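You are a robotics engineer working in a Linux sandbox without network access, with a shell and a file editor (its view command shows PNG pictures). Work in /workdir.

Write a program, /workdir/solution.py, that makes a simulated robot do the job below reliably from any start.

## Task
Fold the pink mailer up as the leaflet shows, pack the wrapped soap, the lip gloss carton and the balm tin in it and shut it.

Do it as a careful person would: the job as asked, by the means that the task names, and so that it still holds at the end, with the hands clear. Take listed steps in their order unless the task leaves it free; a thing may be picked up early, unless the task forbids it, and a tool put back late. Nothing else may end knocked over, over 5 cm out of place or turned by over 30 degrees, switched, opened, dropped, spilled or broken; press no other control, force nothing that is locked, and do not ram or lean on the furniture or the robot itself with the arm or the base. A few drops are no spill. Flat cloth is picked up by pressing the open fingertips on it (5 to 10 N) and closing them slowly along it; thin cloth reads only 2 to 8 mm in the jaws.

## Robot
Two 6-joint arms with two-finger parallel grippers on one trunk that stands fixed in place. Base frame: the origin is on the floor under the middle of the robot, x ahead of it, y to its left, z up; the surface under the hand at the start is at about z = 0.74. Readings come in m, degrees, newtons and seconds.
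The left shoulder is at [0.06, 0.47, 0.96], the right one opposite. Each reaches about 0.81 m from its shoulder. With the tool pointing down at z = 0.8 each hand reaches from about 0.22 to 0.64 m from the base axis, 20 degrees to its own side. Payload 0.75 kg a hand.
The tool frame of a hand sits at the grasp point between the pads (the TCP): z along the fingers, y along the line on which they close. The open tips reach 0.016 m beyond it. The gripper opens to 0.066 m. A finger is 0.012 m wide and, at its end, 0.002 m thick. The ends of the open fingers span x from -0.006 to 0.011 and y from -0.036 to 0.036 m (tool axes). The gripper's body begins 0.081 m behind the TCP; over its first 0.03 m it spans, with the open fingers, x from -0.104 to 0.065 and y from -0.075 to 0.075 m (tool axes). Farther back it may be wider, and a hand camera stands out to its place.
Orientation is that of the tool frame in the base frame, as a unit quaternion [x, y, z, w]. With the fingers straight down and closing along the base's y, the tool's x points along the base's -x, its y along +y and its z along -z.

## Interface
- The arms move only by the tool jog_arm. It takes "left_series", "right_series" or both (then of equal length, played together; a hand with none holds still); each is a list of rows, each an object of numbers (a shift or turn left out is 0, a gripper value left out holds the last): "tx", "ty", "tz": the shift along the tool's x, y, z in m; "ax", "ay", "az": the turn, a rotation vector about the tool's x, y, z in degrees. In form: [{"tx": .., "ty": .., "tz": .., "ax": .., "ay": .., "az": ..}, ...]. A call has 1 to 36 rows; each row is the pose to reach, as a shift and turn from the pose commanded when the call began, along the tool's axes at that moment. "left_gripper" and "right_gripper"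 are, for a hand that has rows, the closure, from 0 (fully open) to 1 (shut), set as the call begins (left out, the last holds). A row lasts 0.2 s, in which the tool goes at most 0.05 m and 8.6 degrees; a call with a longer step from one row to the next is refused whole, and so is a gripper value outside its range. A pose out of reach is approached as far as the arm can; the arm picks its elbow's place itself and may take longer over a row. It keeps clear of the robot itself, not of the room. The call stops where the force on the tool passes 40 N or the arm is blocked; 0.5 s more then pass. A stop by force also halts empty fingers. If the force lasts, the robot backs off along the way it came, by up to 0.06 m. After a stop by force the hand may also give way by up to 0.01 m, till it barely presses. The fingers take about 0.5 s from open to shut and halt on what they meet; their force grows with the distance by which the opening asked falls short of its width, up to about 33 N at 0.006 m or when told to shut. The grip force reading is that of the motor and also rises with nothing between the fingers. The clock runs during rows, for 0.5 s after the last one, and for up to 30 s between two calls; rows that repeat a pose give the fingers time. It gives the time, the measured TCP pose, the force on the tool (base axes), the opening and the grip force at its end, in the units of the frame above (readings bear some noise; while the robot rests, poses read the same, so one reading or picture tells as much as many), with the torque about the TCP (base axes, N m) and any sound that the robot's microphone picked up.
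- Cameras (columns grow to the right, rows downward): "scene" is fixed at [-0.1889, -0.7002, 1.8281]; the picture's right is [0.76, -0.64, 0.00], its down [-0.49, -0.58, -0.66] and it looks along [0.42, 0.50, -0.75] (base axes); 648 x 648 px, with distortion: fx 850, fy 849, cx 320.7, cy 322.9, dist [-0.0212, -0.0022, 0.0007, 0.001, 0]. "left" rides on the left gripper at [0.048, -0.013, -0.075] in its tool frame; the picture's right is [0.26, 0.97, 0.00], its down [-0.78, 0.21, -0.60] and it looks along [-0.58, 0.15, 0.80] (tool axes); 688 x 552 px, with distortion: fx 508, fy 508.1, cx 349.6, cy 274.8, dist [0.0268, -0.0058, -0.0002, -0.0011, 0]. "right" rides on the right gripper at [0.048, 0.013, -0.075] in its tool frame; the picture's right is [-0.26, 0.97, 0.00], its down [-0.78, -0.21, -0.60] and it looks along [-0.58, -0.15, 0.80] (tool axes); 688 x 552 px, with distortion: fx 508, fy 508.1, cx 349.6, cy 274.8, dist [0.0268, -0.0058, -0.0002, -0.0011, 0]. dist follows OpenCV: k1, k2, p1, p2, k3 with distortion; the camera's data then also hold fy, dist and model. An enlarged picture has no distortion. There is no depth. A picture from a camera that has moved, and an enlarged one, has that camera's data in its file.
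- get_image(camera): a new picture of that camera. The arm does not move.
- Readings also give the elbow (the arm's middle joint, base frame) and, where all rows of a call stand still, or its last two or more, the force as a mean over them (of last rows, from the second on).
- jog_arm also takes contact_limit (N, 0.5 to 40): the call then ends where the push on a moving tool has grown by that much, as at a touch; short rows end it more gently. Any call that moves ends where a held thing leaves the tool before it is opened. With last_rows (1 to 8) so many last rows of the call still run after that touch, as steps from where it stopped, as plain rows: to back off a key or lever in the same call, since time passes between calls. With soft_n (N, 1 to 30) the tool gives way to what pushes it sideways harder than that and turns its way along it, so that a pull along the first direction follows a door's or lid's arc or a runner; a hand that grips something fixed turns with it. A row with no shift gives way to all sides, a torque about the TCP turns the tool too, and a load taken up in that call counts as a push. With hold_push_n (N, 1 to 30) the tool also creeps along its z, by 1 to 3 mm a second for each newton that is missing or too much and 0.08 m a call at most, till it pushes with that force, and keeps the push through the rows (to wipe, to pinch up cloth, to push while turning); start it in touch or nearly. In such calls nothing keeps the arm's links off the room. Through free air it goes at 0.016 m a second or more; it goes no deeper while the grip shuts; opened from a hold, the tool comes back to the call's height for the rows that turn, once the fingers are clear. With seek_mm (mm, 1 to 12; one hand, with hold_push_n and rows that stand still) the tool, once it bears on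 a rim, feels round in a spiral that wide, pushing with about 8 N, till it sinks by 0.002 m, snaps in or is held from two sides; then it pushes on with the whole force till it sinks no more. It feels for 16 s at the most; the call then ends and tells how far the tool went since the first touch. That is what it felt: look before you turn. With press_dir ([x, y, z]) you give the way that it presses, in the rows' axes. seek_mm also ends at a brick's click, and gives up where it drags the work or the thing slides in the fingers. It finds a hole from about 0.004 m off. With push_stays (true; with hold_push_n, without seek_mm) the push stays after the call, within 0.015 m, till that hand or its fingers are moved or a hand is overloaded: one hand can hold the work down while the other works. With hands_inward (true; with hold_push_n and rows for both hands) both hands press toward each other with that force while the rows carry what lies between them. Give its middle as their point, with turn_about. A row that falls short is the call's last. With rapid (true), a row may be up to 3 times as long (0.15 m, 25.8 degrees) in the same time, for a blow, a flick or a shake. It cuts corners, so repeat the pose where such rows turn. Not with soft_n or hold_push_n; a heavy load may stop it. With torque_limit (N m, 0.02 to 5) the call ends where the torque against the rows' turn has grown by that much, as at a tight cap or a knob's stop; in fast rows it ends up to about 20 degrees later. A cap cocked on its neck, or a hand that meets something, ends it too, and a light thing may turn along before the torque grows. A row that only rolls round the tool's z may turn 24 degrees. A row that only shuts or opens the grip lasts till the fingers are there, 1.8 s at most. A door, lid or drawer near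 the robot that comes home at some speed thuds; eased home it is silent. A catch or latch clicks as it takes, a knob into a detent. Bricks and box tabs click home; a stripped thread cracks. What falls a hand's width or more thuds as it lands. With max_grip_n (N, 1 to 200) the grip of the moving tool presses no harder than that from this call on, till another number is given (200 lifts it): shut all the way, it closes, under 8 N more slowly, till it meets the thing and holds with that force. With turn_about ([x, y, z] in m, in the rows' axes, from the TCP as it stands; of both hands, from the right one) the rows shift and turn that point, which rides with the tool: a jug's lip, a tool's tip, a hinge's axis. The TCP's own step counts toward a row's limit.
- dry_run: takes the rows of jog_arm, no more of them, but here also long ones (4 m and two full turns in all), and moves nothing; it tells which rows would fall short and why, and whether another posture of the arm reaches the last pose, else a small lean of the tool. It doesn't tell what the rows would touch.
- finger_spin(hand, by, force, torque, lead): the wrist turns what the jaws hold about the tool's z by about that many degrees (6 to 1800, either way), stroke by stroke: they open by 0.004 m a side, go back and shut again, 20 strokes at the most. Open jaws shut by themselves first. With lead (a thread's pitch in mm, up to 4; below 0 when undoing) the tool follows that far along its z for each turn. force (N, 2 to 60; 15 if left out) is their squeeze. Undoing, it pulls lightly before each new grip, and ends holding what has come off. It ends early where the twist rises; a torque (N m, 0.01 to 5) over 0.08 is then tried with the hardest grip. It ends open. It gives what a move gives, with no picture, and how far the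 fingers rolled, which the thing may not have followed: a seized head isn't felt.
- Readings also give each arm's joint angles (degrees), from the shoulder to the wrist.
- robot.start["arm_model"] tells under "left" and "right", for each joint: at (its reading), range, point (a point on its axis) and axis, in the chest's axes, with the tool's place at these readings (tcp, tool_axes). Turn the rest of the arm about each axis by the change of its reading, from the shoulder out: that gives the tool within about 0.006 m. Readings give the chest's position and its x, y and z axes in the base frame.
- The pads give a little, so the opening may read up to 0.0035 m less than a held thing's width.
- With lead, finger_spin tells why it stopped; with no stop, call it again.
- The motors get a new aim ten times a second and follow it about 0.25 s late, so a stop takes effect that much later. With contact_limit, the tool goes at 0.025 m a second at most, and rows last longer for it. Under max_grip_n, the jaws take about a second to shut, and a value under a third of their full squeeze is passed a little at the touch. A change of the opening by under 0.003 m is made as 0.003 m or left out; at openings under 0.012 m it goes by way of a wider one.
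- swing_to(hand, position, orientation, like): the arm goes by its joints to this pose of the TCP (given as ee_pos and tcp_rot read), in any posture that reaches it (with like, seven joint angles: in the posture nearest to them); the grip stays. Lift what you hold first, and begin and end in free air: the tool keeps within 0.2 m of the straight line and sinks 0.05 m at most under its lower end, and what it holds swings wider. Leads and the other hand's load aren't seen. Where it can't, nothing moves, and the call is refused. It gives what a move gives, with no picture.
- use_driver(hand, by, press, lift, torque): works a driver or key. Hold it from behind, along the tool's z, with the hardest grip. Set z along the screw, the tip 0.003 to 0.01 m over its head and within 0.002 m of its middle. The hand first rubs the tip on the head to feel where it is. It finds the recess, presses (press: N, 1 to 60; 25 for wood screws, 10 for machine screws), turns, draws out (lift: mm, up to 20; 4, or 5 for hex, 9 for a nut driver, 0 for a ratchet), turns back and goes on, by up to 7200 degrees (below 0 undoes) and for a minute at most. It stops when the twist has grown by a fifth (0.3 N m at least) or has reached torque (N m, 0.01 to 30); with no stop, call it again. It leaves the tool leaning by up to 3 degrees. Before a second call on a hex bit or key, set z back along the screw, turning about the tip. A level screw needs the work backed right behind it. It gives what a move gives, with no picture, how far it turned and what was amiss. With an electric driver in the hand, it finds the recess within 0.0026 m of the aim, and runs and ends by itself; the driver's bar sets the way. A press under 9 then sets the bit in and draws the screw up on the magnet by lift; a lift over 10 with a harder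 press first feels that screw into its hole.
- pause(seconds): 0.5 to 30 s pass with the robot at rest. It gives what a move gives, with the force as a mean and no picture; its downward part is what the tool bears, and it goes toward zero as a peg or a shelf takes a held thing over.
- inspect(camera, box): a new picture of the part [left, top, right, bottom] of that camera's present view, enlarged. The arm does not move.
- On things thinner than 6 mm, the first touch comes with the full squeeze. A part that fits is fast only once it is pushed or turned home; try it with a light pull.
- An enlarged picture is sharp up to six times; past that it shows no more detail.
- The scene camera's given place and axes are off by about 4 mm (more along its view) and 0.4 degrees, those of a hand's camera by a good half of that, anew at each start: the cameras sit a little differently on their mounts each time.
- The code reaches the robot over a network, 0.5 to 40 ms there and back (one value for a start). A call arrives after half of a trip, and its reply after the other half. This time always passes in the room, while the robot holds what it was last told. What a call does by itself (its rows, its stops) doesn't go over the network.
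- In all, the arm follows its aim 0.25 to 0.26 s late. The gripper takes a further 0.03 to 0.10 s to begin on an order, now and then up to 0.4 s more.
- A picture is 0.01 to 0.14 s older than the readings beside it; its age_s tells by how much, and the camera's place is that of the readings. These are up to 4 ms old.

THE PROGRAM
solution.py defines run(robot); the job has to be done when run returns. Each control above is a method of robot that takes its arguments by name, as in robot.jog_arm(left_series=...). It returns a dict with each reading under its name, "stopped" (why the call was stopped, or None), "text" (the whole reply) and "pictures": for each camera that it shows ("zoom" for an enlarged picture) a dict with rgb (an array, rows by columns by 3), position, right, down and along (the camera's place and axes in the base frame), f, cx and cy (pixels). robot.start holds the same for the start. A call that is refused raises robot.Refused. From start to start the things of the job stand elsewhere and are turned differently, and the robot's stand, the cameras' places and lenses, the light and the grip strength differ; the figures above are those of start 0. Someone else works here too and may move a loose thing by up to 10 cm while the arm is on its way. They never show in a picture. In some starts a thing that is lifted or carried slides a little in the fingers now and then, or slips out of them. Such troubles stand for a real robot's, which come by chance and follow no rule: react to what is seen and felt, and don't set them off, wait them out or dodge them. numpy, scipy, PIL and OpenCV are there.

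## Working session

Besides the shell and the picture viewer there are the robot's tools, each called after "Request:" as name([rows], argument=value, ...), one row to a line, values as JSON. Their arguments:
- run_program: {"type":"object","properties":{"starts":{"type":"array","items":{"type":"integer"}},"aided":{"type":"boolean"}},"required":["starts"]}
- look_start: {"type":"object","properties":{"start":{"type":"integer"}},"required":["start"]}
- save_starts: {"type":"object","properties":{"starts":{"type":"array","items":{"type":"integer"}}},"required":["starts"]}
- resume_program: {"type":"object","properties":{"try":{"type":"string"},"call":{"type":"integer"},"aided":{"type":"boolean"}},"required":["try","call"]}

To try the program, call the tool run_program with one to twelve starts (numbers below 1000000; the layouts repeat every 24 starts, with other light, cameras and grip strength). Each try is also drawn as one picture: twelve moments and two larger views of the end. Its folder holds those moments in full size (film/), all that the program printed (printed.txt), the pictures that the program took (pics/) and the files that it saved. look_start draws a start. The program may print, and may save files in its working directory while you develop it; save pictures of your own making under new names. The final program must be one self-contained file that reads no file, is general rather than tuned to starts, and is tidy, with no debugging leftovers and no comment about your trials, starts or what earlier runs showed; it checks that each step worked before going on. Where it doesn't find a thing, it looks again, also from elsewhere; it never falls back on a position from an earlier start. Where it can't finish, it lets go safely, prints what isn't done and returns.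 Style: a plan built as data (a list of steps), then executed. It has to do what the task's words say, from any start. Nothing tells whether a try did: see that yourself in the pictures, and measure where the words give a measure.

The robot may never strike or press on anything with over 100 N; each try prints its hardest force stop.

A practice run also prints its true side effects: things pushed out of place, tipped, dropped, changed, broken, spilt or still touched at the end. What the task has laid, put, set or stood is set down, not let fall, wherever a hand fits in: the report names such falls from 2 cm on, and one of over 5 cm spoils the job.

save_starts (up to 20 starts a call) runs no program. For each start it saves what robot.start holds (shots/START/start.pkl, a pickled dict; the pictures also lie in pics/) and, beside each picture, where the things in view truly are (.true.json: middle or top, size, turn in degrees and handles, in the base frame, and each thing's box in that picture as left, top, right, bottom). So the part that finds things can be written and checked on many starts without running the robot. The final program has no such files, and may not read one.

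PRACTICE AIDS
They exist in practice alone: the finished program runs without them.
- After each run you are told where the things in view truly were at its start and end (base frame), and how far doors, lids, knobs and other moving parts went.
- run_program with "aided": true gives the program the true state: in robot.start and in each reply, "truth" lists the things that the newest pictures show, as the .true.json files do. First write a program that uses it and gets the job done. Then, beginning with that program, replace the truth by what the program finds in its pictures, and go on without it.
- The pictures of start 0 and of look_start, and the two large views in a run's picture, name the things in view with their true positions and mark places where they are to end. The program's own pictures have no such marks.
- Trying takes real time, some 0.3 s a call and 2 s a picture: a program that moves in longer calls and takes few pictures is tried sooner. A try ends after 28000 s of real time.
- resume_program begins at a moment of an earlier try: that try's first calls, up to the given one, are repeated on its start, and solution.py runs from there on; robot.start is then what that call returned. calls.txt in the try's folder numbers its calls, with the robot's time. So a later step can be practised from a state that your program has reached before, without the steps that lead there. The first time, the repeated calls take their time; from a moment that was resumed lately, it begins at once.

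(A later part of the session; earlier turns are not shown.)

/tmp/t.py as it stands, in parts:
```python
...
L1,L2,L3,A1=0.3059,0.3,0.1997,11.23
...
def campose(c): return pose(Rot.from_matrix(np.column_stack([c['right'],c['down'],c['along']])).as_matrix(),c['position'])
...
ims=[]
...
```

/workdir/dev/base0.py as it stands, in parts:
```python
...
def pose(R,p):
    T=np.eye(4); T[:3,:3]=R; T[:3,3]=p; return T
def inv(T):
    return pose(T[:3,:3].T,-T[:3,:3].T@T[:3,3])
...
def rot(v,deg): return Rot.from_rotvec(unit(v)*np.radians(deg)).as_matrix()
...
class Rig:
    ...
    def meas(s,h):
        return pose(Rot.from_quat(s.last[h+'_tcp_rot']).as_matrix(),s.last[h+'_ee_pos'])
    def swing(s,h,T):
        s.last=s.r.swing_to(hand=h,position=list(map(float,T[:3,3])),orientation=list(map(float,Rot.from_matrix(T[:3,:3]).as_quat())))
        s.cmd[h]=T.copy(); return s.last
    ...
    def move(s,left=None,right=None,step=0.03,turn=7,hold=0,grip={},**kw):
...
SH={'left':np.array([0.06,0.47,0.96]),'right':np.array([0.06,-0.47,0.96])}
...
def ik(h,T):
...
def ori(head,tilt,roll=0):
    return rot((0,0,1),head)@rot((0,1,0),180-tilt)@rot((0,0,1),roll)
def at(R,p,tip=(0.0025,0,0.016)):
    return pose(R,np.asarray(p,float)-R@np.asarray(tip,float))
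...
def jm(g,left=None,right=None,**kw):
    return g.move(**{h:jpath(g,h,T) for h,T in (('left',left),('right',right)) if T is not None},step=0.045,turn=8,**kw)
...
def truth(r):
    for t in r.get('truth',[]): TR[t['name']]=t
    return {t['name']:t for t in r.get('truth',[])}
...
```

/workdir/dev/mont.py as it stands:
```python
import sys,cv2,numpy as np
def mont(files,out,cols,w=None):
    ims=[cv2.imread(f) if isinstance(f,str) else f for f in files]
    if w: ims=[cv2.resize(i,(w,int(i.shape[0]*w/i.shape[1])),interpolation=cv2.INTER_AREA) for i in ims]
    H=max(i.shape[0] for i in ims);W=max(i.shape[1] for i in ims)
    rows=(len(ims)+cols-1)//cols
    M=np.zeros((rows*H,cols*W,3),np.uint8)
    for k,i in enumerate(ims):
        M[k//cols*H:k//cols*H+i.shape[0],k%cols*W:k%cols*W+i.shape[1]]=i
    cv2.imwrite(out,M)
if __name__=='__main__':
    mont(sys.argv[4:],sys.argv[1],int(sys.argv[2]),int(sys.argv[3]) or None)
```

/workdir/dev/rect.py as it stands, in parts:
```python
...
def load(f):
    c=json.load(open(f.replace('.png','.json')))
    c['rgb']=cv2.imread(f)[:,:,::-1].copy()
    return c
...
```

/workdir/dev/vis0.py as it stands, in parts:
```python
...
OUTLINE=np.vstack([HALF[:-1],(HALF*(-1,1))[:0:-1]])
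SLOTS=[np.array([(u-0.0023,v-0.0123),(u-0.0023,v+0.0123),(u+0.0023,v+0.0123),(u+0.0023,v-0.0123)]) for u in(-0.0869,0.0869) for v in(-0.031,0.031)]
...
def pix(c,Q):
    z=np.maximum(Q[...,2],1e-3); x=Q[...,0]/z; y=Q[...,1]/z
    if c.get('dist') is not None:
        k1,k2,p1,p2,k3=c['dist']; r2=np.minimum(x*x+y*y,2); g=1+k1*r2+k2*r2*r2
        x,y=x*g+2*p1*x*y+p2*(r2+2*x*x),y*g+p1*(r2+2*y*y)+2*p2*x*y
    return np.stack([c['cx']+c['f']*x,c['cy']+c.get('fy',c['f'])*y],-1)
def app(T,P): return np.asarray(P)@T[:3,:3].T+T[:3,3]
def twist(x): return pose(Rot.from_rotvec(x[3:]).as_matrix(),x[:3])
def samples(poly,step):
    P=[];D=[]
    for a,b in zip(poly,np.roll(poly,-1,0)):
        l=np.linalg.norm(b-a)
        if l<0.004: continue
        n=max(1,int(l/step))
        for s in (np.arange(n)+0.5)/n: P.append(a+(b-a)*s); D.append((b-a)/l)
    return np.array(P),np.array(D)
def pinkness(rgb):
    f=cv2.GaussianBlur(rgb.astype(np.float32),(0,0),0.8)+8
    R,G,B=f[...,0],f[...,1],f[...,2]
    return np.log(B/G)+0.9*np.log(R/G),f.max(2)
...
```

View /workdir/out/m.png

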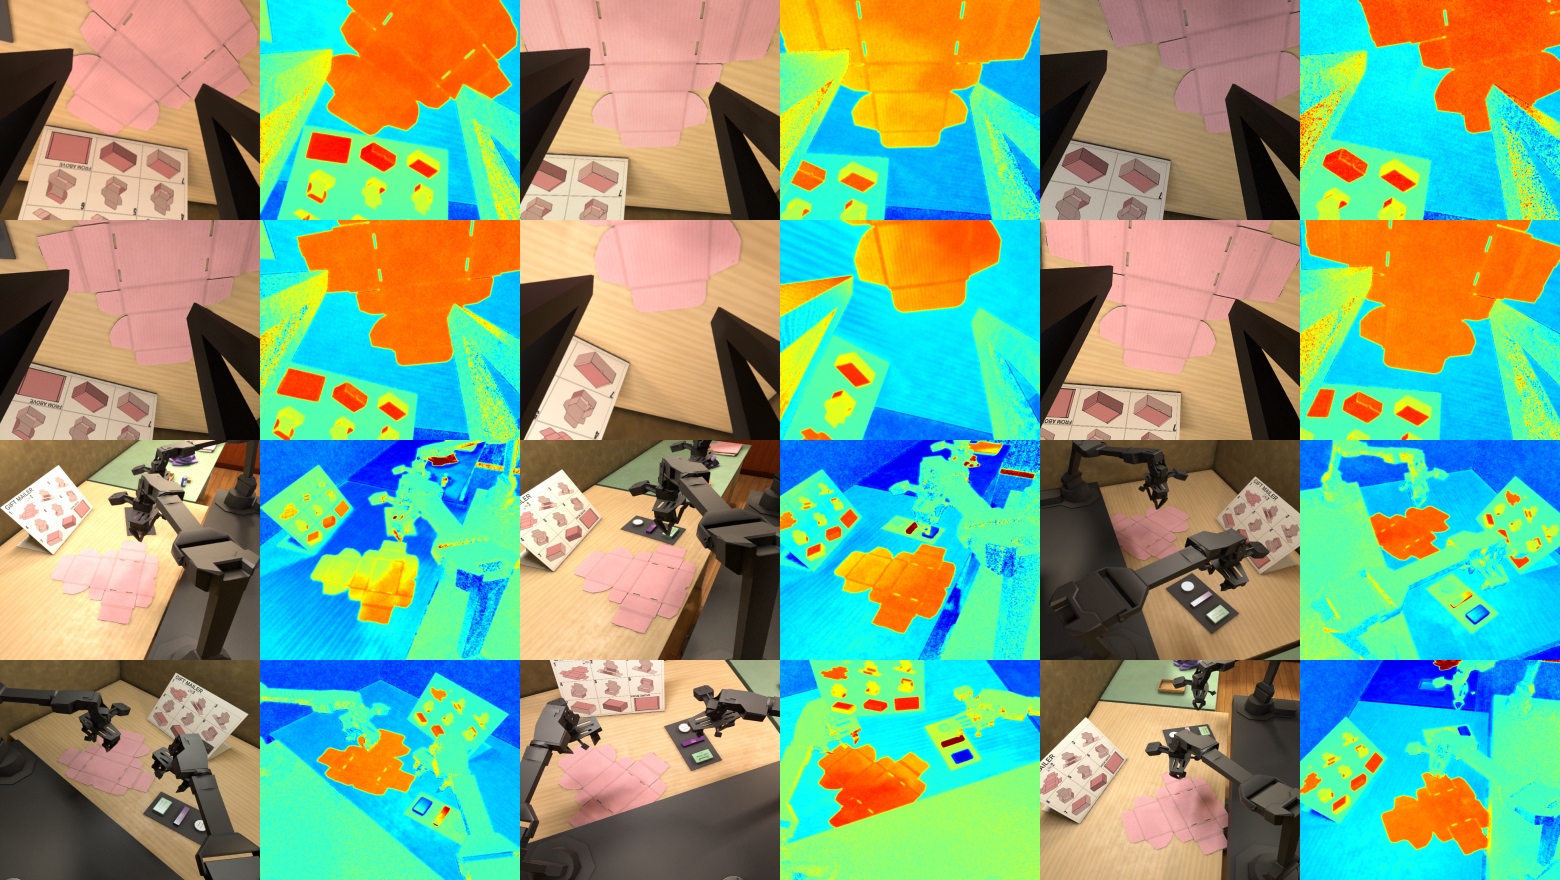

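```bash
cd /workdir; cat >> dev/vis0.py <<'E'
def flat_fit(c,T0,sig=(0.02,0.1),ranges=(70,50,35,20,10,5,3),draw=None):
    """T0: box frame in camera frame."""
    pk,val=pinkness(c['rgb']); H,W=pk.shape
    PD=[samples(OUTLINE,0.004)]+[samples(s,0.008) for s in SLOTS]
    P=np.vstack([p for p,d in PD]); D=np.vstack([d for p,d in PD])
    P=np.column_stack([P,np.full(len(P),0.003)]); N=np.column_stack([D[:,1],-D[:,0],0*D[:,0]]); D=np.column_stack([D,0*D[:,0]])
    bright=val>0.35*np.percentile(val,80)
    hi=np.percentile(pk[bright],90); lo=np.percentile(pk[bright],10)
    if hi<0.1: hi=0.27
    lo=min(lo,-0.12)
    v0=np.median(val[bright&(pk>hi-0.1)]) if (bright&(pk>hi-0.1)).any() else 200
    S=np.minimum((pk-(0.6*hi+0.4*lo))/(hi-lo),(val/v0-0.55)).astype(np.float32)
    x=np.zeros(6)
    for rg in ranges:
        T=twist(x)@T0; Q=app(T,P); p=pix(c,Q); t=pix(c,app(T,P+1e-3*D))-p; t/=np.linalg.norm(t,axis=1)[:,None]+1e-9
        n=np.column_stack([t[:,1],-t[:,0]]); n*=np.sign(((pix(c,app(T,P+1e-3*N))-p)*n).sum(1))[:,None]
        ok=(Q[:,2]>0.03)&(p[:,0]>3)&(p[:,0]<W-4)&(p[:,1]>3)&(p[:,1]<H-4)
        s=np.arange(-rg,rg+0.01,0.5 if rg<12 else 1); g=(p[:,None]+s[None,:,None]*n[:,None]).astype(np.float32)
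        a=cv2.remap(S,g[...,0],g[...,1],cv2.INTER_LINEAR,borderMode=cv2.BORDER_REPLICATE)
        cr=(a[:,:-1]>0)&(a[:,1:]<=0); off=s[:-1]+(s[1]-s[0])*a[:,:-1]/np.where(cr,a[:,:-1]-a[:,1:],1)
        q=(p[:,None]+(off+14)[...,None]*n[:,None]).astype(np.float32)
        if rg>8: cr&=cv2.remap(val,q[...,0],q[...,1],cv2.INTER_LINEAR,borderMode=cv2.BORDER_REPLICATE)>0.3*v0
        k=np.where(cr,abs(off),1e9).argmin(1); i=np.arange(len(P)); ok&=cr[i,k]; e=p+off[i,k][:,None]*n
        sc=max(rg/6,0.6)
        def res(x):
            r=((pix(c,app(twist(x)@T0,P[ok]))-e[ok])*n[ok]).sum(1)/sc
            return np.r_[np.sign(r)*np.sqrt(np.log1p(r*r)),x[:3]/sig[0],x[3:]/sig[1]]
        o=least_squares(res,x,max_nfev=15,x_scale=[.01]*3+[.05]*3); x=o.x
    T=twist(x)@T0; r=((pix(c,app(T,P[ok]))-e[ok])*n[ok]).sum(1)
    if draw is not None:
        im=c['rgb'][:,:,::-1].copy()
        for a,Q in zip(pix(c,app(T,P)),app(T,P)):
            if Q[2]>0.03 and abs(a).max()<2000: cv2.circle(im,tuple(np.round(a).astype(int)),1,(255,0,0),-1)
        draw.append(im)
    cov=np.linalg.inv(o.jac.T@o.jac)
    return T,int((abs(r)<1.2).sum()),float(np.median(abs(r))) if len(r) else 9,np.sqrt(np.diag(cov))
E
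cat >> dev/base0.py <<'E'
def exact_box(things):
    t={x['name']:x for x in things}; m=t['pink mailer']
    loc={'right outer wall':(0.094,0),'left outer wall':(-0.094,0),'front wall':(0,-0.0595),'back wall':(0,0.0595),'right inner wall':(0.164,0),'left inner wall':(-0.164,0),'right wall top':(0.157,0),'left wall top':(-0.157,0),'lid':(0,0.1225)}
    A=[(0,0)];Bp=[m['centre'][:2]]
    for k,v in loc.items():
        if 'pink mailer '+k in t: A.append(v);Bp.append(t['pink mailer '+k]['pivot'][:2])
    A=np.array(A);Bp=np.array(Bp);a=A-A.mean(0);b=Bp-Bp.mean(0)
    yaw=np.degrees(np.arctan2((a[:,0]*b[:,1]-a[:,1]*b[:,0]).sum(),(a*b).sum())) if len(A)>3 else m['yaw']
    R=rot((0,0,1),yaw); o=Bp.mean(0)-R[:2,:2]@A.mean(0)
    return pose(R,[*o,0.74])
E
cat dev/base0.py - > solution.py <<'E'
def run(robot):
    g=Rig(robot); truth(robot.start); B=exact_box(robot.start['truth']); rng=np.random.default_rng(1)
    for h in SH: g.swing(h,g.meas(h))
    out=[]
    for h,s in (('left',-1),('right',1)):
        o='right' if h=='left' else 'left'
        jm(g,**{o:pose(ori(0,0),(0.33,0.45*s,1.0))})
        n=0
        while n<14:
            R=ori(90+90*s+rng.uniform(-50,50),rng.uniform(0,50),rng.choice([-90,0,90,-45,45])+rng.uniform(-10,10))
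            T=B@at(R,(rng.uniform(0.0,0.2)*s,rng.uniform(-0.05,0.15),rng.uniform(0.07,0.14)))
            q=ik(h,T)
            if q is None or q[1]>66 or q[3]<30 or not 20<q[5]<115 or abs(q[4])>100 or abs(q[6])>140 or T[0,3]<0.28 or (T[:3,3]-0.12*T[:3,2])[0]<0.28: continue
            n+=1
            U=T.copy();U[2,3]+=0.03
            jm(g,**{h:U})
            g.move(**{h:T},step=0.01)
            for k in range(1+(n%3==0)):
                if k:
                    U=T.copy(); U[:3,3]+=(0.02*rng.choice([-1,1]),0.02*rng.choice([-1,1]),-0.02); g.move(**{h:[U,T]},step=0.01)
                r=robot.get_image(camera=h)
                out.append(dict(h=h,pic=r['pictures'][h],last={k:v for k,v in g.last.items() if k not in('pictures','text')},cmd=g.cmd[h],B=B))
    pickle.dump(out,open('cal.pkl','wb'))
E
```

```text
(no output)
```

Request:
run_program(starts=[1,9], aided=true)

```text
start 1: the program ran to its end; ended at 216 s after 111 calls; force stops 0; side effects: none; picture: runs/010_start1/film.png
truly, at the start (base frame, m): pink mailer middle [0.353, 0.077, 0.741], turned -77.0 degrees; wrapped soap middle [0.44, -0.227, 0.755], turned -4.0 degrees; pink mailer inside top [0.357, 0.078, 0.743], turned -77.0 degrees; lip gloss carton middle [0.434, -0.311, 0.755], turned -4.0 degrees; balm tin middle [0.429, -0.391, 0.754], turned -4.0 degrees; project board middle [0.434, -0.311, 0.743], turned -4.0 degrees; pink mailer right outer wall middle [0.381, -0.044, 0.741], turned to -0.0 degrees (shut 90.0, open 0.0); pink mailer front wall middle [0.265, 0.057, 0.741], turned to 0.0 degrees (shut 90.0, open 0.0); pink mailer right front ear middle [0.292, -0.056, 0.741], turned to -0.0 degrees (shut 90.0, open 0.0); pink mailer right wall top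 middle [0.389, -0.078, 0.741], turned to 0.0 degrees (shut 90.0, open 0.0); pink mailer back wall middle [0.442, 0.098, 0.741], turned to -0.0 degrees (shut 90.0, open 0.0); pink mailer right back ear middle [0.466, -0.016, 0.741], turned to 0.0 degrees (shut 90.0, open 0.0); pink mailer right inner wall middle [0.396, -0.112, 0.741], turned to 0.0 degrees (shut 90.0, open 0.0); pink mailer left outer wall middle [0.326, 0.199, 0.741], turned to -0.0 degrees (shut 90.0, open 0.0); pink mailer left front ear middle [0.241, 0.171, 0.741], turned to -0.0 degrees (shut 90.0, open 0.0); pink mailer right lid wing middle [0.552, 0.015, 0.741], turned to 0.0 degrees (shut 90.0, open 0.0)
truly, at the end (base frame, m): pink mailer middle [0.353, 0.077, 0.741], turned -77.0 degrees; wrapped soap middle [0.44, -0.227, 0.755], turned -4.0 degrees; pink mailer inside top [0.357, 0.078, 0.743], turned -77.0 degrees; lip gloss carton middle [0.434, -0.311, 0.755], turned -4.0 degrees; balm tin middle [0.429, -0.391, 0.754], turned -4.0 degrees; pink mailer front wall middle [0.265, 0.057, 0.741], turned to 0.0 degrees (shut 90.0, open 0.0); pink mailer right front ear middle [0.292, -0.056, 0.741], turned to -0.0 degrees (shut 90.0, open 0.0); pink mailer right outer wall middle [0.381, -0.044, 0.741], turned to -0.0 degrees (shut 90.0, open 0.0); pink mailer back wall middle [0.442, 0.098, 0.741], turned to -0.0 degrees (shut 90.0, open 0.0); pink mailer left front ear middle [0.241, 0.171, 0.741], turned to -0.0 degrees (shut 90.0, open 0.0); pink mailer left outer wall middle [0.326, 0.199, 0.741], turned to -0.0 degrees (shut 90.0, open 0.0); pink mailer right wall top middle [0.389, -0.078, 0.741], turned to 0.0 degrees (shut 90.0, open 0.0); pink mailer right back ear middle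 [0.466, -0.016, 0.741], turned to 0.0 degrees (shut 90.0, open 0.0); pink mailer left wall top middle [0.318, 0.233, 0.741], turned to 0.0 degrees (shut 90.0, open 0.0); pink mailer left back ear middle [0.415, 0.21, 0.741], turned to 0.0 degrees (shut 90.0, open 0.0); pink mailer right inner wall middle [0.396, -0.112, 0.741], turned to 0.0 degrees (shut 90.0, open 0.0)
truly, parts that move: pink mailer right outer wall turns from 90 (shut) to 0 (open) degrees: -0 at the start, -0 to -0 on the way, -0 at the end; pink mailer front wall turns from 90 (shut) to 0 (open) degrees: 0 at the start, 0 to 0 on the way, 0 at the end; pink mailer right front ear turns from 90 (shut) to 0 (open) degrees: -0 at the start, -0 to -0 on the way, -0 at the end; pink mailer right wall top turns from 90 (shut) to 0 (open) degrees: 0 at the start, 0 to 0 on the way, 0 at the end; pink mailer back wall turns from 90 (shut) to 0 (open) degrees: -0 at the start, -0 to -0 on the way, -0 at the end; pink mailer right back ear turns from 90 (shut) to 0 (open) degrees: 0 at the start, 0 to 0 on the way, 0 at the end; pink mailer right inner wall turns from 90 (shut) to 0 (open) degrees: 0 at the start, 0 to 0 on the way, 0 at the end; pink mailer left outer wall turns from 90 (shut) to 0 (open) degrees: -0 at the start, -0 to -0 on the way, -0 at the end

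start 9: the program ran to its end; ended at 182 s after 108 calls; force stops 0; side effects: none; picture: runs/010_start9/film.png
truly, at the start (base frame, m): pink mailer middle [0.357, 0.155, 0.741], turned -78.0 degrees; wrapped soap middle [0.314, -0.269, 0.755], turned 53.0 degrees; pink mailer inside top [0.361, 0.156, 0.743], turned -78.0 degrees; lip gloss carton middle [0.381, -0.32, 0.755], turned 53.0 degrees; balm tin middle [0.445, -0.369, 0.754], turned 53.0 degrees; project board middle [0.381, -0.32, 0.743], turned 53.0 degrees; pink mailer right front ear middle [0.294, 0.023, 0.741], turned to -0.0 degrees (shut 90.0, open 0.0); pink mailer front wall middle [0.269, 0.136, 0.741], turned to 0.0 degrees (shut 90.0, open 0.0); pink mailer right outer wall middle [0.384, 0.033, 0.741], turned to -0.0 degrees (shut 90.0, open 0.0); pink mailer right wall top middle [0.391, -0.001, 0.741], turned to 0.0 degrees (shut 90.0, open 0.0); pink mailer right inner wall middle [0.398, -0.034, 0.741], turned to 0.0 degrees (shut 90.0, open 0.0); pink mailer right back ear middle [0.469, 0.061, 0.741], turned to 0.0 degrees (shut 90.0, open 0.0); pink mailer back wall middle [0.446, 0.174, 0.741], turned to -0.0 degrees (shut 90.0, open 0.0); pink mailer left front ear middle [0.245, 0.25, 0.741], turned to -0.0 degrees (shut 90.0, open 0.0); pink mailer left outer wall middle [0.331, 0.277, 0.741], turned to -0.0 degrees (shut 90.0, open 0.0); pink mailer left wall top middle [0.323, 0.312, 0.741], turned to 0.0 degrees (shut 90.0, open 0.0)
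truly, at the end (base frame, m): pink mailer middle [0.357, 0.155, 0.741], turned -78.0 degrees; wrapped soap middle [0.314, -0.269, 0.755], turned 53.0 degrees; pink mailer inside top [0.361, 0.156, 0.743], turned -78.0 degrees; lip gloss carton middle [0.381, -0.32, 0.755], turned 53.0 degrees; balm tin middle [0.445, -0.369, 0.754], turned 53.0 degrees; pink mailer right back ear middle [0.469, 0.061, 0.741], turned to 0.0 degrees (shut 90.0, open 0.0); pink mailer right outer wall middle [0.384, 0.033, 0.741], turned to -0.0 degrees (shut 90.0, open 0.0); pink mailer right wall top middle [0.391, -0.001, 0.741], turned to 0.0 degrees (shut 90.0, open 0.0); pink mailer right inner wall middle [0.398, -0.034, 0.741], turned to 0.0 degrees (shut 90.0, open 0.0); pink mailer right lid wing middle [0.555, 0.09, 0.741], turned to 0.0 degrees (shut 90.0, open 0.0); pink mailer back wall middle [0.446, 0.174, 0.741], turned to -0.0 degrees (shut 90.0, open 0.0); pink mailer right front ear middle [0.294, 0.023, 0.741], turned to -0.0 degrees (shut 90.0, open 0.0); pink mailer lid middle [0.533, 0.193, 0.741], turned to -0.0 degrees (shut 90.0, open 0.0); pink mailer front wall middle [0.269, 0.136, 0.741], turned to 0.0 degrees (shut 90.0, open 0.0); pink mailer left inner wall middle [0.316, 0.345, 0.741], turned to 0.0 degrees (shut 90.0, open 0.0); pink mailer tuck flap middle [0.616, 0.211, 0.741], turned to -0.0 degrees (shut 90.0, open 0.0)
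truly, parts that move: pink mailer right front ear turns from 90 (shut) to 0 (open) degrees: -0 at the start, -0 to -0 on the way, -0 at the end; pink mailer front wall turns from 90 (shut) to 0 (open) degrees: 0 at the start, 0 to 0 on the way, 0 at the end; pink mailer right outer wall turns from 90 (shut) to 0 (open) degrees: -0 at the start, -0 to -0 on the way, -0 at the end; pink mailer right wall top turns from 90 (shut) to 0 (open) degrees: 0 at the start, 0 to 0 on the way, 0 at the end; pink mailer right inner wall turns from 90 (shut) to 0 (open) degrees: 0 at the start, 0 to 0 on the way, 0 at the end; pink mailer right back ear turns from 90 (shut) to 0 (open) degrees: 0 at the start, 0 to 0 on the way, 0 at the end; pink mailer back wall turns from 90 (shut) to 0 (open) degrees: -0 at the start, -0 to -0 on the way, -0 at the end; pink mailer left front ear turns from 90 (shut) to 0 (open) degrees: -0 at the start, -0 to -0 on the way, -0 at the end
```

```bash
ls /workdir/runs
```

```text
003_start4
004_start2
005_start4
006_start4
007_start4
008_start6
009_start9
010_start1
010_start9
```

```bash
cd /workdir; cat dev/base0.py dev/vis0.py - > /tmp/t.py <<'E'
import sys; sys.path.insert(0,'dev')
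from mont import mont
np.set_printoptions(suppress=True,linewidth=200,precision=1)
for run in ('010_start1','010_start9'):
  C=pickle.load(open(f'runs/{run}/cal.pkl','rb')); ims=[]; res=[]
  for i,o in enumerate(C):
    c=o['pic'];h=o['h'];l=o['last']; Tc=campose(c); M=pose(Rot.from_quat(l[h+'_tcp_rot']).as_matrix(),l[h+'_ee_pos'])
    T,n,md,sd=flat_fit(c,inv(Tc)@o['B'],draw=ims)
    true=o['B']@inv(T)@inv(Tc)@M; E=inv(M)@true
    q=np.array(l[h+'_joint angles']); k=[0,1,3,4,5,6]
    res.append(dict(h=h,q=q,M=M,true=true,n=n,md=md,sd=sd,X=inv(M)@Tc,qc=ik(h,o['cmd']),F=l[h+'_ft_force'],tq=l[h+'_torque']))
    if run=='010_start1': print(i,h[0],n,round(md,2),'world',(true[:3,3]-M[:3,3])*1000,'toolrot',Rot.from_matrix(E[:3,:3]).as_rotvec(degrees=True),'g',M[2,:3].round(1),'dq',(ik(h,true)-ik(h,M))[k] if ik(h,true) is not None else None)
  pickle.dump(res,open(f'out/{run}.pkl','wb'))
  if run=='010_start1': mont(ims[::3],'out/m.png',4,400)
E
time python3 /tmp/t.py
```

```text
0 l 165 0.13 world [-5.7 -9.4 -7.9] toolrot [-1.2  3.4  7.8] g [-0.1 -0.7 -0.7] dq [ 1.2  2.  -2.4 -5.7  1.3 -2. ]
1 l 133 0.22 world [-1.9 -1.5 -8.9] toolrot [-3.4  1.5  7.5] g [ 0.1 -0.5 -0.9] dq [ 1.4  1.9 -2.  -5.2  1.2 -2.3]
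2 l 115 0.14 world [ 4.9  4.  -5.5] toolrot [-1.2 -2.7  7.9] g [ 0.  -0.3 -1. ] dq [ 0.4  1.3 -1.  -4.7  1.2 -3.6]
3 l 114 0.14 world [ 4.6  3.8 -5.8] toolrot [-1.2 -2.7  7.9] g [ 0.  -0.2 -1. ] dq [ 0.5  1.4 -1.  -4.8  1.2 -3.5]
4 l 227 0.17 world [-2.9 -3.5 -6.6] toolrot [0.3 4.4 6.7] g [-0.3 -0.2 -0.9] dq [ 2.2  1.5 -1.9 -4.9  1.4 -1.6]
5 l 131 0.25 world [ 1.9 -1.5 -6.3] toolrot [-0.3  4.6  5.9] g [-0.1 -0.  -1. ] dq [ 1.7  2.1 -2.8 -4.7  2.4 -2.4]
6 l 146 0.12 world [ -5.8 -15.2  -3. ] toolrot [3.1 1.5 8. ] g [-0.7 -0.1 -0.7] dq [ 2.4  1.4 -2.2 -5.8  0.7 -0.7]
7 l 155 0.13 world [ -5.5 -15.1  -3.6] toolrot [3.  1.5 8. ] g [-0.7 -0.1 -0.7] dq [ 2.3  1.5 -2.1 -5.3  0.7 -1.3]
8 l 177 0.18 world [-7.2 -3.4 -7.9] toolrot [1.6 4.7 6.1] g [-0.5 -0.4 -0.8] dq [ 2.4  1.6 -1.9 -4.4  1.  -1.8]
9 l 159 0.2 world [ 0.6 -0.6 -4.2] toolrot [1.6 4.  7. ] g [-0.1  0.  -1. ] dq [ 2.1  1.6 -1.6 -5.   1.8 -1.7]
10 l 166 0.16 world [ -8.3 -14.7  -6.2] toolrot [3.4 0.1 8.1] g [-0.5  0.4 -0.8] dq [ 2.2  1.4 -2.1 -6.4  1.2 -0.4]
11 l 169 0.17 world [ -8.4 -14.6  -6.3] toolrot [3.4 0.2 8. ] g [-0.5  0.4 -0.8] dq [ 2.2  1.4 -2.1 -6.5  1.2 -0.2]
12 l 123 0.22 world [-9.5  3.5 -7.7] toolrot [ 2.6 -5.2  5. ] g [ 0.1  0.5 -0.8] dq [ 1.8  0.4 -0.3 -5.   1.1 -2.3]
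13 l 115 0.18 world [-0.9 -2.7 -7.3] toolrot [0.3 3.8 7.3] g [-0.3  0.  -1. ] dq [ 1.6  1.9 -2.5 -5.   2.3 -2.1]
14 l 123 0.16 world [ 0.3 -1.7 -8.5] toolrot [-1.6  4.1  6.5] g [-0.3 -0.2 -0.9] dq [ 1.6  2.1 -2.7 -4.9  2.  -2.2]
15 l 134 0.19 world [-0.1 -2.1 -8.7] toolrot [-1.6  4.2  6.6] g [-0.2 -0.3 -0.9] dq [ 1.7  2.1 -2.8 -4.9  2.1 -2.1]
16 l 62 0.15 world [ 5.4  4.3 -4.4] toolrot [-0.6 -4.1  6.9] g [ 0.  -0.2 -1. ] dq [ 0.8  1.7 -1.9 -4.7  2.4 -3.3]
17 l 146 0.12 world [-3.2 -1.  -7. ] toolrot [2.5 3.7 6.6] g [-0.3 -0.  -0.9] dq [ 2.1  1.6 -1.7 -4.8  1.6 -1.8]
18 r 120 0.15 world [1.6 7.2 2.9] toolrot [-1.2 -1.6 -1.1] g [ 0.   0.6 -0.8] dq [ 0.   0.1 -0.3  1.7 -1.1 -1.4]
19 r 159 0.15 world [-1.   6.9  2.2] toolrot [-0.7 -2.  -1.1] g [-0.2  0.4 -0.9] dq [ 0.1 -0.1  0.3  1.8 -1.4 -1.6]
20 r 182 0.2 world [-1.   1.4  0.1] toolrot [ 1.1  0.1 -0.1] g [ 0.1 -0.6 -0.8] dq [ 0.1 -0.2  0.8  1.5 -1.6 -1.5]
21 r 171 0.18 world [-0.8  1.2 -0.1] toolrot [ 1.1  0.1 -0.1] g [ 0.1 -0.6 -0.8] dq [ 0.1 -0.2  0.8  1.8 -1.7 -1.8]
22 r 112 0.12 world [2.7 0.1 1.5] toolrot [ 1.   0.1 -0.3] g [-0.6 -0.5 -0.7] dq [ 0.  -0.1  0.2  1.7 -0.9 -1.9]
23 r 168 0.18 world [2.3 3.8 2.9] toolrot [ 1.  -1.  -0.2] g [-0.7  0.1 -0.7] dq [ 0.4 -0.1 -0.1  1.3 -1.4 -1. ]
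24 r 162 0.19 world [-2.5  5.3  0.3] toolrot [ 0.2 -1.4 -0.2] g [-0.2 -0.3 -0.9] dq [ 0.2  0.   0.2  1.4 -1.4 -1.1]
25 r 161 0.18 world [-2.6  5.5 -0.3] toolrot [ 0.2 -1.5 -0.2] g [-0.2 -0.3 -0.9] dq [ 0.2  0.1  0.2  1.5 -1.4 -1.2]
26 r 118 0.23 world [5.9 2.8 3. ] toolrot [-1.2 -1.1 -0.4] g [ 0.1  0.6 -0.8] dq [-0.1  0.2 -0.4  1.3 -1.  -1.3]
27 r 140 0.22 world [3.8 5.8 2.7] toolrot [-1.3 -1.3 -0.7] g [-0.   0.5 -0.9] dq [-0.   0.3 -0.5  1.5 -1.  -1.3]
28 r 94 0.13 world [2.9 3.7 0. ] toolrot [-1.9  1.4 -1.2] g [ 0.  0. -1.] dq [-0.7  0.2 -0.3  2.  -1.1 -2.1]
29 r 94 0.15 world [2.6 3.7 0.1] toolrot [-1.9  1.3 -1.2] g [ 0.  0. -1.] dq [-0.6  0.1 -0.1  2.  -1.2 -2.1]
30 r 204 0.13 world [-0.1  6.5  1.8] toolrot [ 0.3 -1.9 -0.9] g [-0.3  0.4 -0.8] dq [ 0.3 -0.3  0.5  1.9 -1.4 -1.7]
31 r 119 0.15 world [-0.7  7.1 -0.3] toolrot [-1.7 -1.  -1. ] g [-0.1  0.  -1. ] dq [-0.1  0.5 -0.8  1.6 -0.9 -1.5]
32 r 132 0.17 world [-3.4  1.7 -0.5] toolrot [ 1.5 -0.7 -0.5] g [ 0.  -0.3 -1. ] dq [-0.  -0.8  2.   1.7 -2.2 -1.6]
33 r 101 0.17 world [-2.6  2.6 -0.2] toolrot [ 1.4 -0.8 -0.6] g [ 0.  -0.3 -1. ] dq [-0.1 -0.5  1.2  1.7 -1.7 -1.7]
34 r 69 0.17 world [5.6 1.6 2.2] toolrot [-1.7 -0.1 -0.3] g [-0.1  0.5 -0.9] dq [-0.5  0.3 -0.3  2.1 -1.1 -2.4]
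35 r 89 0.16 world [-1.9  1.4  0.4] toolrot [ 2.2 -0.6 -0.4] g [-0.4 -0.4 -0.8] dq [-0.2 -0.9  2.4  2.6 -2.3 -2.6]
real	0m5.626s
user	0m5.527s
sys	0m0.243s
```

View /workdir/out/m.png

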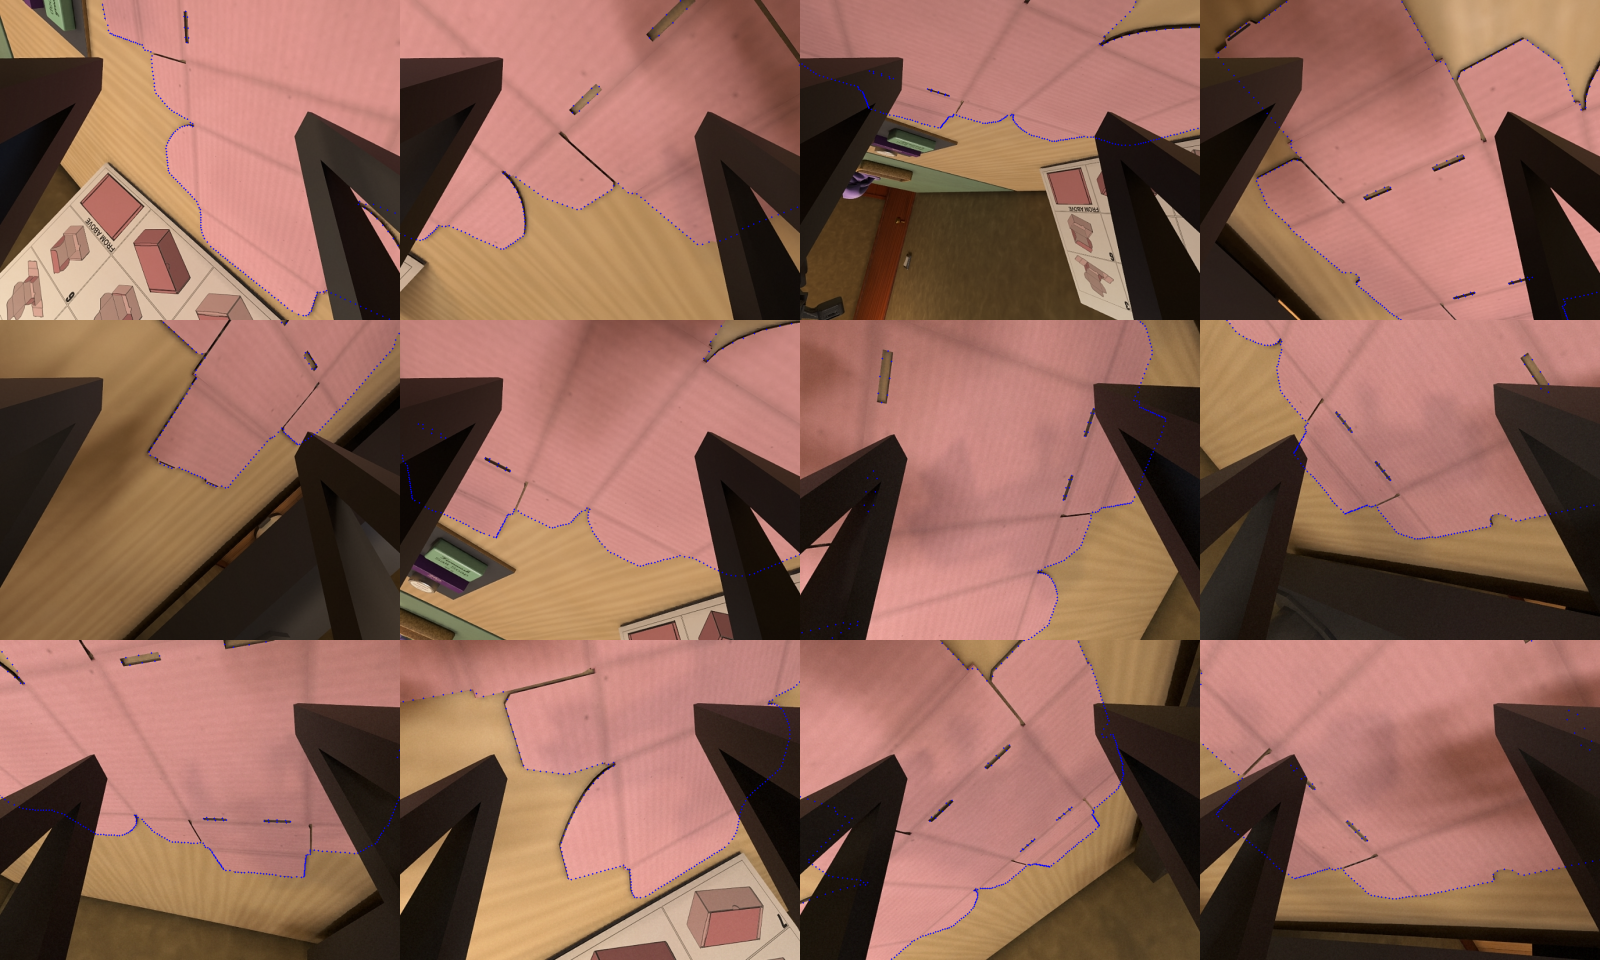

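```bash
cd /workdir; cat >> dev/base0.py <<'E'
def chain(h,q):
    """joint axes, points, tool pose for 6-vector q"""
    s=-1 if h=='left' else 1
    R1=rot((0,0,1),s*q[0]); e=SH[h]+R1@rot((0,1,0),q[1]+A1)@np.array([0,0,L1])
    R2=R1@rot((0,1,0),q[1]+q[2]); w=e+R2[:,2]*L2; R3=R2@rot((0,0,1),s*q[3]); R=R3@rot((0,1,0),q[4])@rot((0,0,1),s*q[5])
    ax=np.array([(0,0,s),R1[:,1],R1[:,1],s*R2[:,2],R3[:,1],s*R[:,2]]); pt=np.array([SH[h],SH[h],e,w,w,w])
    return ax,pt,pose(R,w+R[:,2]*L3)
def grav(h,q):
    ax,pt,T=chain(h,q)
    ms=[(0.79,(pt[1]*0.3+pt[2]*0.7),1),(0.73,(pt[2]+pt[3])/2,2),(0.115,pt[3]+0.04*T[:3,2],4),(0.6,T[:3,3]-0.1*T[:3,2]-0.015*T[:3,0],5)]
    return np.array([sum(np.cross(p-pt[j],(0,0,-9.81*m))@ax[j] for m,p,k in ms if k>=j) for j in range(6)])
K6=[0,1,3,4,5,6]
E
cat dev/base0.py dev/vis0.py - > /tmp/t.py <<'E'
np.set_printoptions(suppress=True,linewidth=200,precision=2)
for run in ('010_start1','010_start9'):
  res=pickle.load(open(f'out/{run}.pkl','rb'))
  for h in SH:
    D=[r for r in res if r['h']==h and r['n']>60 and r['md']<0.3]
    for r in D: r['q6']=ik(h,r['M'])[K6]; r['g']=grav(h,r['q6'])
    print(run,h,len(D),'fk',np.mean([chain(h,r['q'][K6])[2][:3,3]-r['M'][:3,3] for r in D],0)*1000)
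    for name,mask in (('off+cam',[1]*12+[0]*18),('+flex',[1]*18+[0]*12),('+flex+play',[1]*24+[0]*6),('all',[1]*30)):
        mask=np.array(mask)
        def f(x,raw=False):
            x=x*mask; o=[]
            for r in D:
                T=chain(h,r['q6']+x[:6]+x[12:18]*r['g']+x[18:24]*np.tanh(r['g']/0.05))[2]
                v=-T[2,:3]
                T=T@twist(np.r_[0,0,-0.1,0,0,0])@twist(np.r_[0,0,0,np.radians([-v[1]*x[24],v[0]*x[25],0])])@twist(np.r_[0,0,0.1,0,0,0])
                T=T@r['X']@twist(np.r_[x[6:9]/1000,np.radians(x[9:12])])@inv(r['X'])
                E=inv(T)@r['true']
                o.append(np.r_[E[:3,3]*1000,Rot.from_matrix(E[:3,:3]).as_rotvec(degrees=True)*4])
            o=np.array(o)
            return o if raw else np.r_[o.ravel(),x[6:9]/2,x[9:12]/0.25,x*0.05]
        s=least_squares(f,np.zeros(30),loss='soft_l1'); o=f(s.x,True)
        print(' ',name,'rms',o.std(0)/[1,1,1,4,4,4])
        if name in('+flex','all'): print('    off',s.x[:6],'cam',s.x[6:12],'flex',s.x[12:18],'play',s.x[18:26])
E
time python3 /tmp/t.py
```

```text
010_start1 left 18 fk [-0.05  0.01  0.04]
  off+cam rms [1.13 1.17 0.66 0.28 0.2  0.05]
  +flex rms [0.81 1.19 0.5  0.25 0.19 0.06]
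    off [ 1.35  0.96 -0.31 -5.02  1.74 -2.51] cam [-0.29  2.05  5.18  0.03 -0.04 -0.02] flex [ 0.    0.02 -0.41 -0.63  1.6   0.98] play [-15.26   2.52  -0.02  15.68  -3.5   -8.79  38.77 -44.63]
  +flex+play rms [0.8  1.21 0.5  0.25 0.18 0.06]
  all rms [0.76 0.99 0.48 0.21 0.13 0.06]
    off [ 1.28  0.3  -0.13 -4.94  1.9  -2.67] cam [-0.11  1.13  6.01 -0.09 -0.06 -0.04] flex [ 0.    0.06 -0.43 -2.7   0.16 -2.11] play [ 0.    0.3  -0.13  0.25  0.11  0.22  0.87  1.26]
010_start1 right 18 fk [ 0.1  -0.12 -0.05]
  off+cam rms [0.65 0.66 0.49 0.16 0.14 0.12]
  +flex rms [0.65 0.57 0.47 0.17 0.12 0.12]
    off [-0.27 -0.33  0.27  1.69 -1.08 -1.77] cam [ 2.3   0.03  4.   -0.08  0.09  0.04] flex [-0.   -0.03  0.14  0.47 -0.54 -0.1 ] play [ 4.44 -2.33  0.42 -0.44  4.06  1.51  7.3  -0.48]
  +flex+play rms [0.72 0.59 0.47 0.16 0.11 0.1 ]
  all rms [0.7  0.56 0.46 0.16 0.1  0.09]
    off [-0.26 -0.12  0.15  1.66 -1.12 -1.7 ] cam [ 2.29  0.21  3.89 -0.07  0.09  0.04] flex [-0.   -0.04  0.13  0.41 -0.32  2.33] play [ 0.   -0.12  0.15  0.1   0.02 -0.19 -0.25 -0.37]
010_start9 left 17 fk [ 0.07 -0.07  0.13]
  off+cam rms [0.36 0.54 0.41 0.15 0.09 0.07]
  +flex rms [0.35 0.63 0.4  0.12 0.07 0.05]
    off [-1.63 -0.07 -0.05  3.22  0.87 -6.54] cam [ 0.95 -0.89 -2.08 -0.02  0.03  0.01] flex [-0.    0.01 -0.01 -0.24 -0.49  0.95] play [-0.24  0.44  0.52  0.11  2.34 -0.28 -0.06 -4.83]
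  +flex+play rms [0.32 0.6  0.42 0.12 0.07 0.05]
  all rms [0.32 0.6  0.42 0.12 0.07 0.05]
    off [-1.63 -0.   -0.05  3.23  0.83 -6.55] cam [ 0.86 -0.88 -2.13  0.01  0.01 -0.  ] flex [-0.   -0.    0.01  0.1  -1.12  0.62] play [-0.   -0.   -0.05 -0.06  0.14  0.04  0.02 -0.1 ]
010_start9 right 16 fk [-0.03 -0.01  0.16]
  off+cam rms [1.24 1.32 0.68 0.2  0.15 0.23]
  +flex rms [1.12 1.18 0.69 0.23 0.17 0.22]
    off [-0.82  1.51 -1.34  0.59  2.76 -2.27] cam [ 0.73  3.83 -3.06  0.2   0.35  0.17] flex [ 0.   -0.02 -0.2  -0.25  0.7   2.82] play [-0.13 -4.78  4.09 -4.87  0.45 -2.68 19.71 17.83]
  +flex+play rms [1.13 1.13 0.69 0.22 0.17 0.22]
  all rms [1.03 1.08 0.69 0.2  0.19 0.18]
    off [-0.82  0.81 -0.68  0.62  2.77 -2.4 ] cam [ 0.57  3.84 -4.11  0.35  0.31  0.16] flex [ 0.   -0.03 -0.2  -1.47 -0.33  3.31] play [-0.    0.81 -0.68 -0.14 -0.18 -0.06  0.94  0.99]
real	0m23.718s
user	0m23.792s
sys	0m0.043s
```

```bash
cd /workdir; cat dev/base0.py dev/vis0.py - > /tmp/t.py <<'E'
np.set_printoptions(suppress=True,linewidth=200,precision=2)
for run in ('010_start1','010_start9'):
  L=pickle.load(open(f'runs/{run}/log.pkl','rb'))
  for h in SH:
    E=[];TAU=[];DQ=[];G=[]
    for l in L:
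        if h not in l['path'] or len(l['path'][h])<3: continue
        qs=[ik(h,T)[K6] for T in l['path'][h][-3:]]
        M=pose(Rot.from_quat(l[h+'_tcp_rot']).as_matrix(),l[h+'_ee_pos']); qm=np.array(l[h+'_joint angles'])[K6]
        ax,pt,T=chain(h,qm); F=np.array(l[h+'_ft_force']); tq=np.array(l[h+'_torque'])
        TAU.append([ax[j]@(tq+np.cross(T[:3,3]-pt[j],F)) for j in range(6)]); E.append(qm-qs[-1]); DQ.append(qs[-1]-qs[0]); G.append(grav(h,qm))
    E,TAU,DQ,G=map(np.array,(E,TAU,DQ,G))
    print(run,h,len(E))
    for j in range(6):
        m=abs(DQ[:,j])>0.6
        A=np.column_stack([np.sign(DQ[m,j]),np.ones(m.sum()),G[m,j]]); c=np.linalg.lstsq(A,E[m,j],rcond=None)[0]
        A2=np.column_stack([E[:,j],np.ones(len(E))]); k=np.linalg.lstsq(A2,TAU[:,j],rcond=None)[0]
        print('  j',j,m.sum(),'e=[sgn,1,g]',c,'sd',round((E[m,j]-A@c).std(),2),'Nm/deg',k,'sd',round((TAU[:,j]-A2@k).std(),2),'erange',E[:,j].min().round(2),E[:,j].max().round(2))
E
python3 /tmp/t.py
```

```text
010_start1 left 38
  j 0 17 e=[sgn,1,g] [-0.19 -0.01  0.  ] sd 0.08 Nm/deg [ 1.44 -0.06] sd 0.71 erange -0.42 0.31
  j 1 22 e=[sgn,1,g] [-1.    0.47  0.12] sd 0.12 Nm/deg [ 1.63 -1.7 ] sd 1.45 erange -0.06 2.51
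  j 2 28 e=[sgn,1,g] [-0.5   0.04  0.1 ] sd 0.16 Nm/deg [ 6.1  -1.79] sd 1.21 erange -0.45 1.09
  j 3 32 e=[sgn,1,g] [-0.28 -0.02  0.97] sd 0.21 Nm/deg [-0.53 -0.01] sd 0.39 erange -1.02 0.6
  j 4 31 e=[sgn,1,g] [-0.27 -0.01  0.57] sd 0.17 Nm/deg [-0.99 -0.22] sd 1.54 erange -0.61 0.64
  j 5 33 e=[sgn,1,g] [-0.36 -0.08  2.77] sd 0.24 Nm/deg [-0.05  0.  ] sd 0.05 erange -0.91 0.98
010_start1 right 35
  j 0 17 e=[sgn,1,g] [-0.19  0.01  0.  ] sd 0.12 Nm/deg [ 0.26 -0.02] sd 0.84 erange -0.33 0.56
  j 1 30 e=[sgn,1,g] [-1.16 -0.55  0.28] sd 0.34 Nm/deg [ 0.74 -1.16] sd 1.89 erange -0.23 3.12
  j 2 29 e=[sgn,1,g] [-0.5  -0.34  0.23] sd 0.34 Nm/deg [ 4.73 -1.7 ] sd 2.07 erange -0.6 1.63
  j 3 23 e=[sgn,1,g] [-0.26 -0.27 -0.01] sd 0.21 Nm/deg [ 0.01 -0.01] sd 0.32 erange -0.96 0.21
  j 4 30 e=[sgn,1,g] [-0.31 -0.04  0.89] sd 0.24 Nm/deg [-2.61  0.17] sd 2.14 erange -0.88 0.69
  j 5 29 e=[sgn,1,g] [-0.32  0.02  0.13] sd 0.28 Nm/deg [ 0.02 -0.02] sd 0.06 erange -0.87 0.82
010_start9 left 35
  j 0 19 e=[sgn,1,g] [-0.21  0.06  0.  ] sd 0.1 Nm/deg [ 0.33 -0.19] sd 0.6 erange -0.34 0.44
  j 1 26 e=[sgn,1,g] [-1.01 -0.02  0.21] sd 0.09 Nm/deg [ 1.48 -1.31] sd 1.27 erange -0.23 2.39
  j 2 30 e=[sgn,1,g] [-0.5   0.38 -0.03] sd 0.15 Nm/deg [ 5.48 -1.55] sd 1.24 erange -0.52 1.03
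  j 3 28 e=[sgn,1,g] [-0.34 -0.07  0.52] sd 0.14 Nm/deg [-0.44  0.01] sd 0.35 erange -0.79 0.5
  j 4 32 e=[sgn,1,g] [-0.34 -0.06  0.26] sd 0.15 Nm/deg [-0.05 -0.19] sd 1.52 erange -0.61 0.54
  j 5 30 e=[sgn,1,g] [-0.35  0.04 -0.65] sd 0.18 Nm/deg [-0.04 -0.02] sd 0.04 erange -0.73 0.59
010_start9 right 33
  j 0 14 e=[sgn,1,g] [-0.24  0.03  0.  ] sd 0.09 Nm/deg [3.24 0.08] sd 0.88 erange -0.36 0.46
  j 1 25 e=[sgn,1,g] [-1.27  0.3   0.17] sd 0.26 Nm/deg [ 0.39 -0.53] sd 2.0 erange 0.15 3.01
  j 2 32 e=[sgn,1,g] [-0.47  2.05 -0.54] sd 0.23 Nm/deg [ 6.32 -1.07] sd 1.88 erange -0.53 1.18
  j 3 14 e=[sgn,1,g] [-0.11  0.1   1.25] sd 0.13 Nm/deg [0.08 0.04] sd 0.22 erange -0.73 0.33
  j 4 31 e=[sgn,1,g] [-0.26 -0.02  0.75] sd 0.19 Nm/deg [-4.31  1.81] sd 2.21 erange -0.64 0.73
  j 5 26 e=[sgn,1,g] [-0.21 -0.05 -4.47] sd 0.18 Nm/deg [ 0.07 -0.01] sd 0.03 erange -0.5 0.52
```

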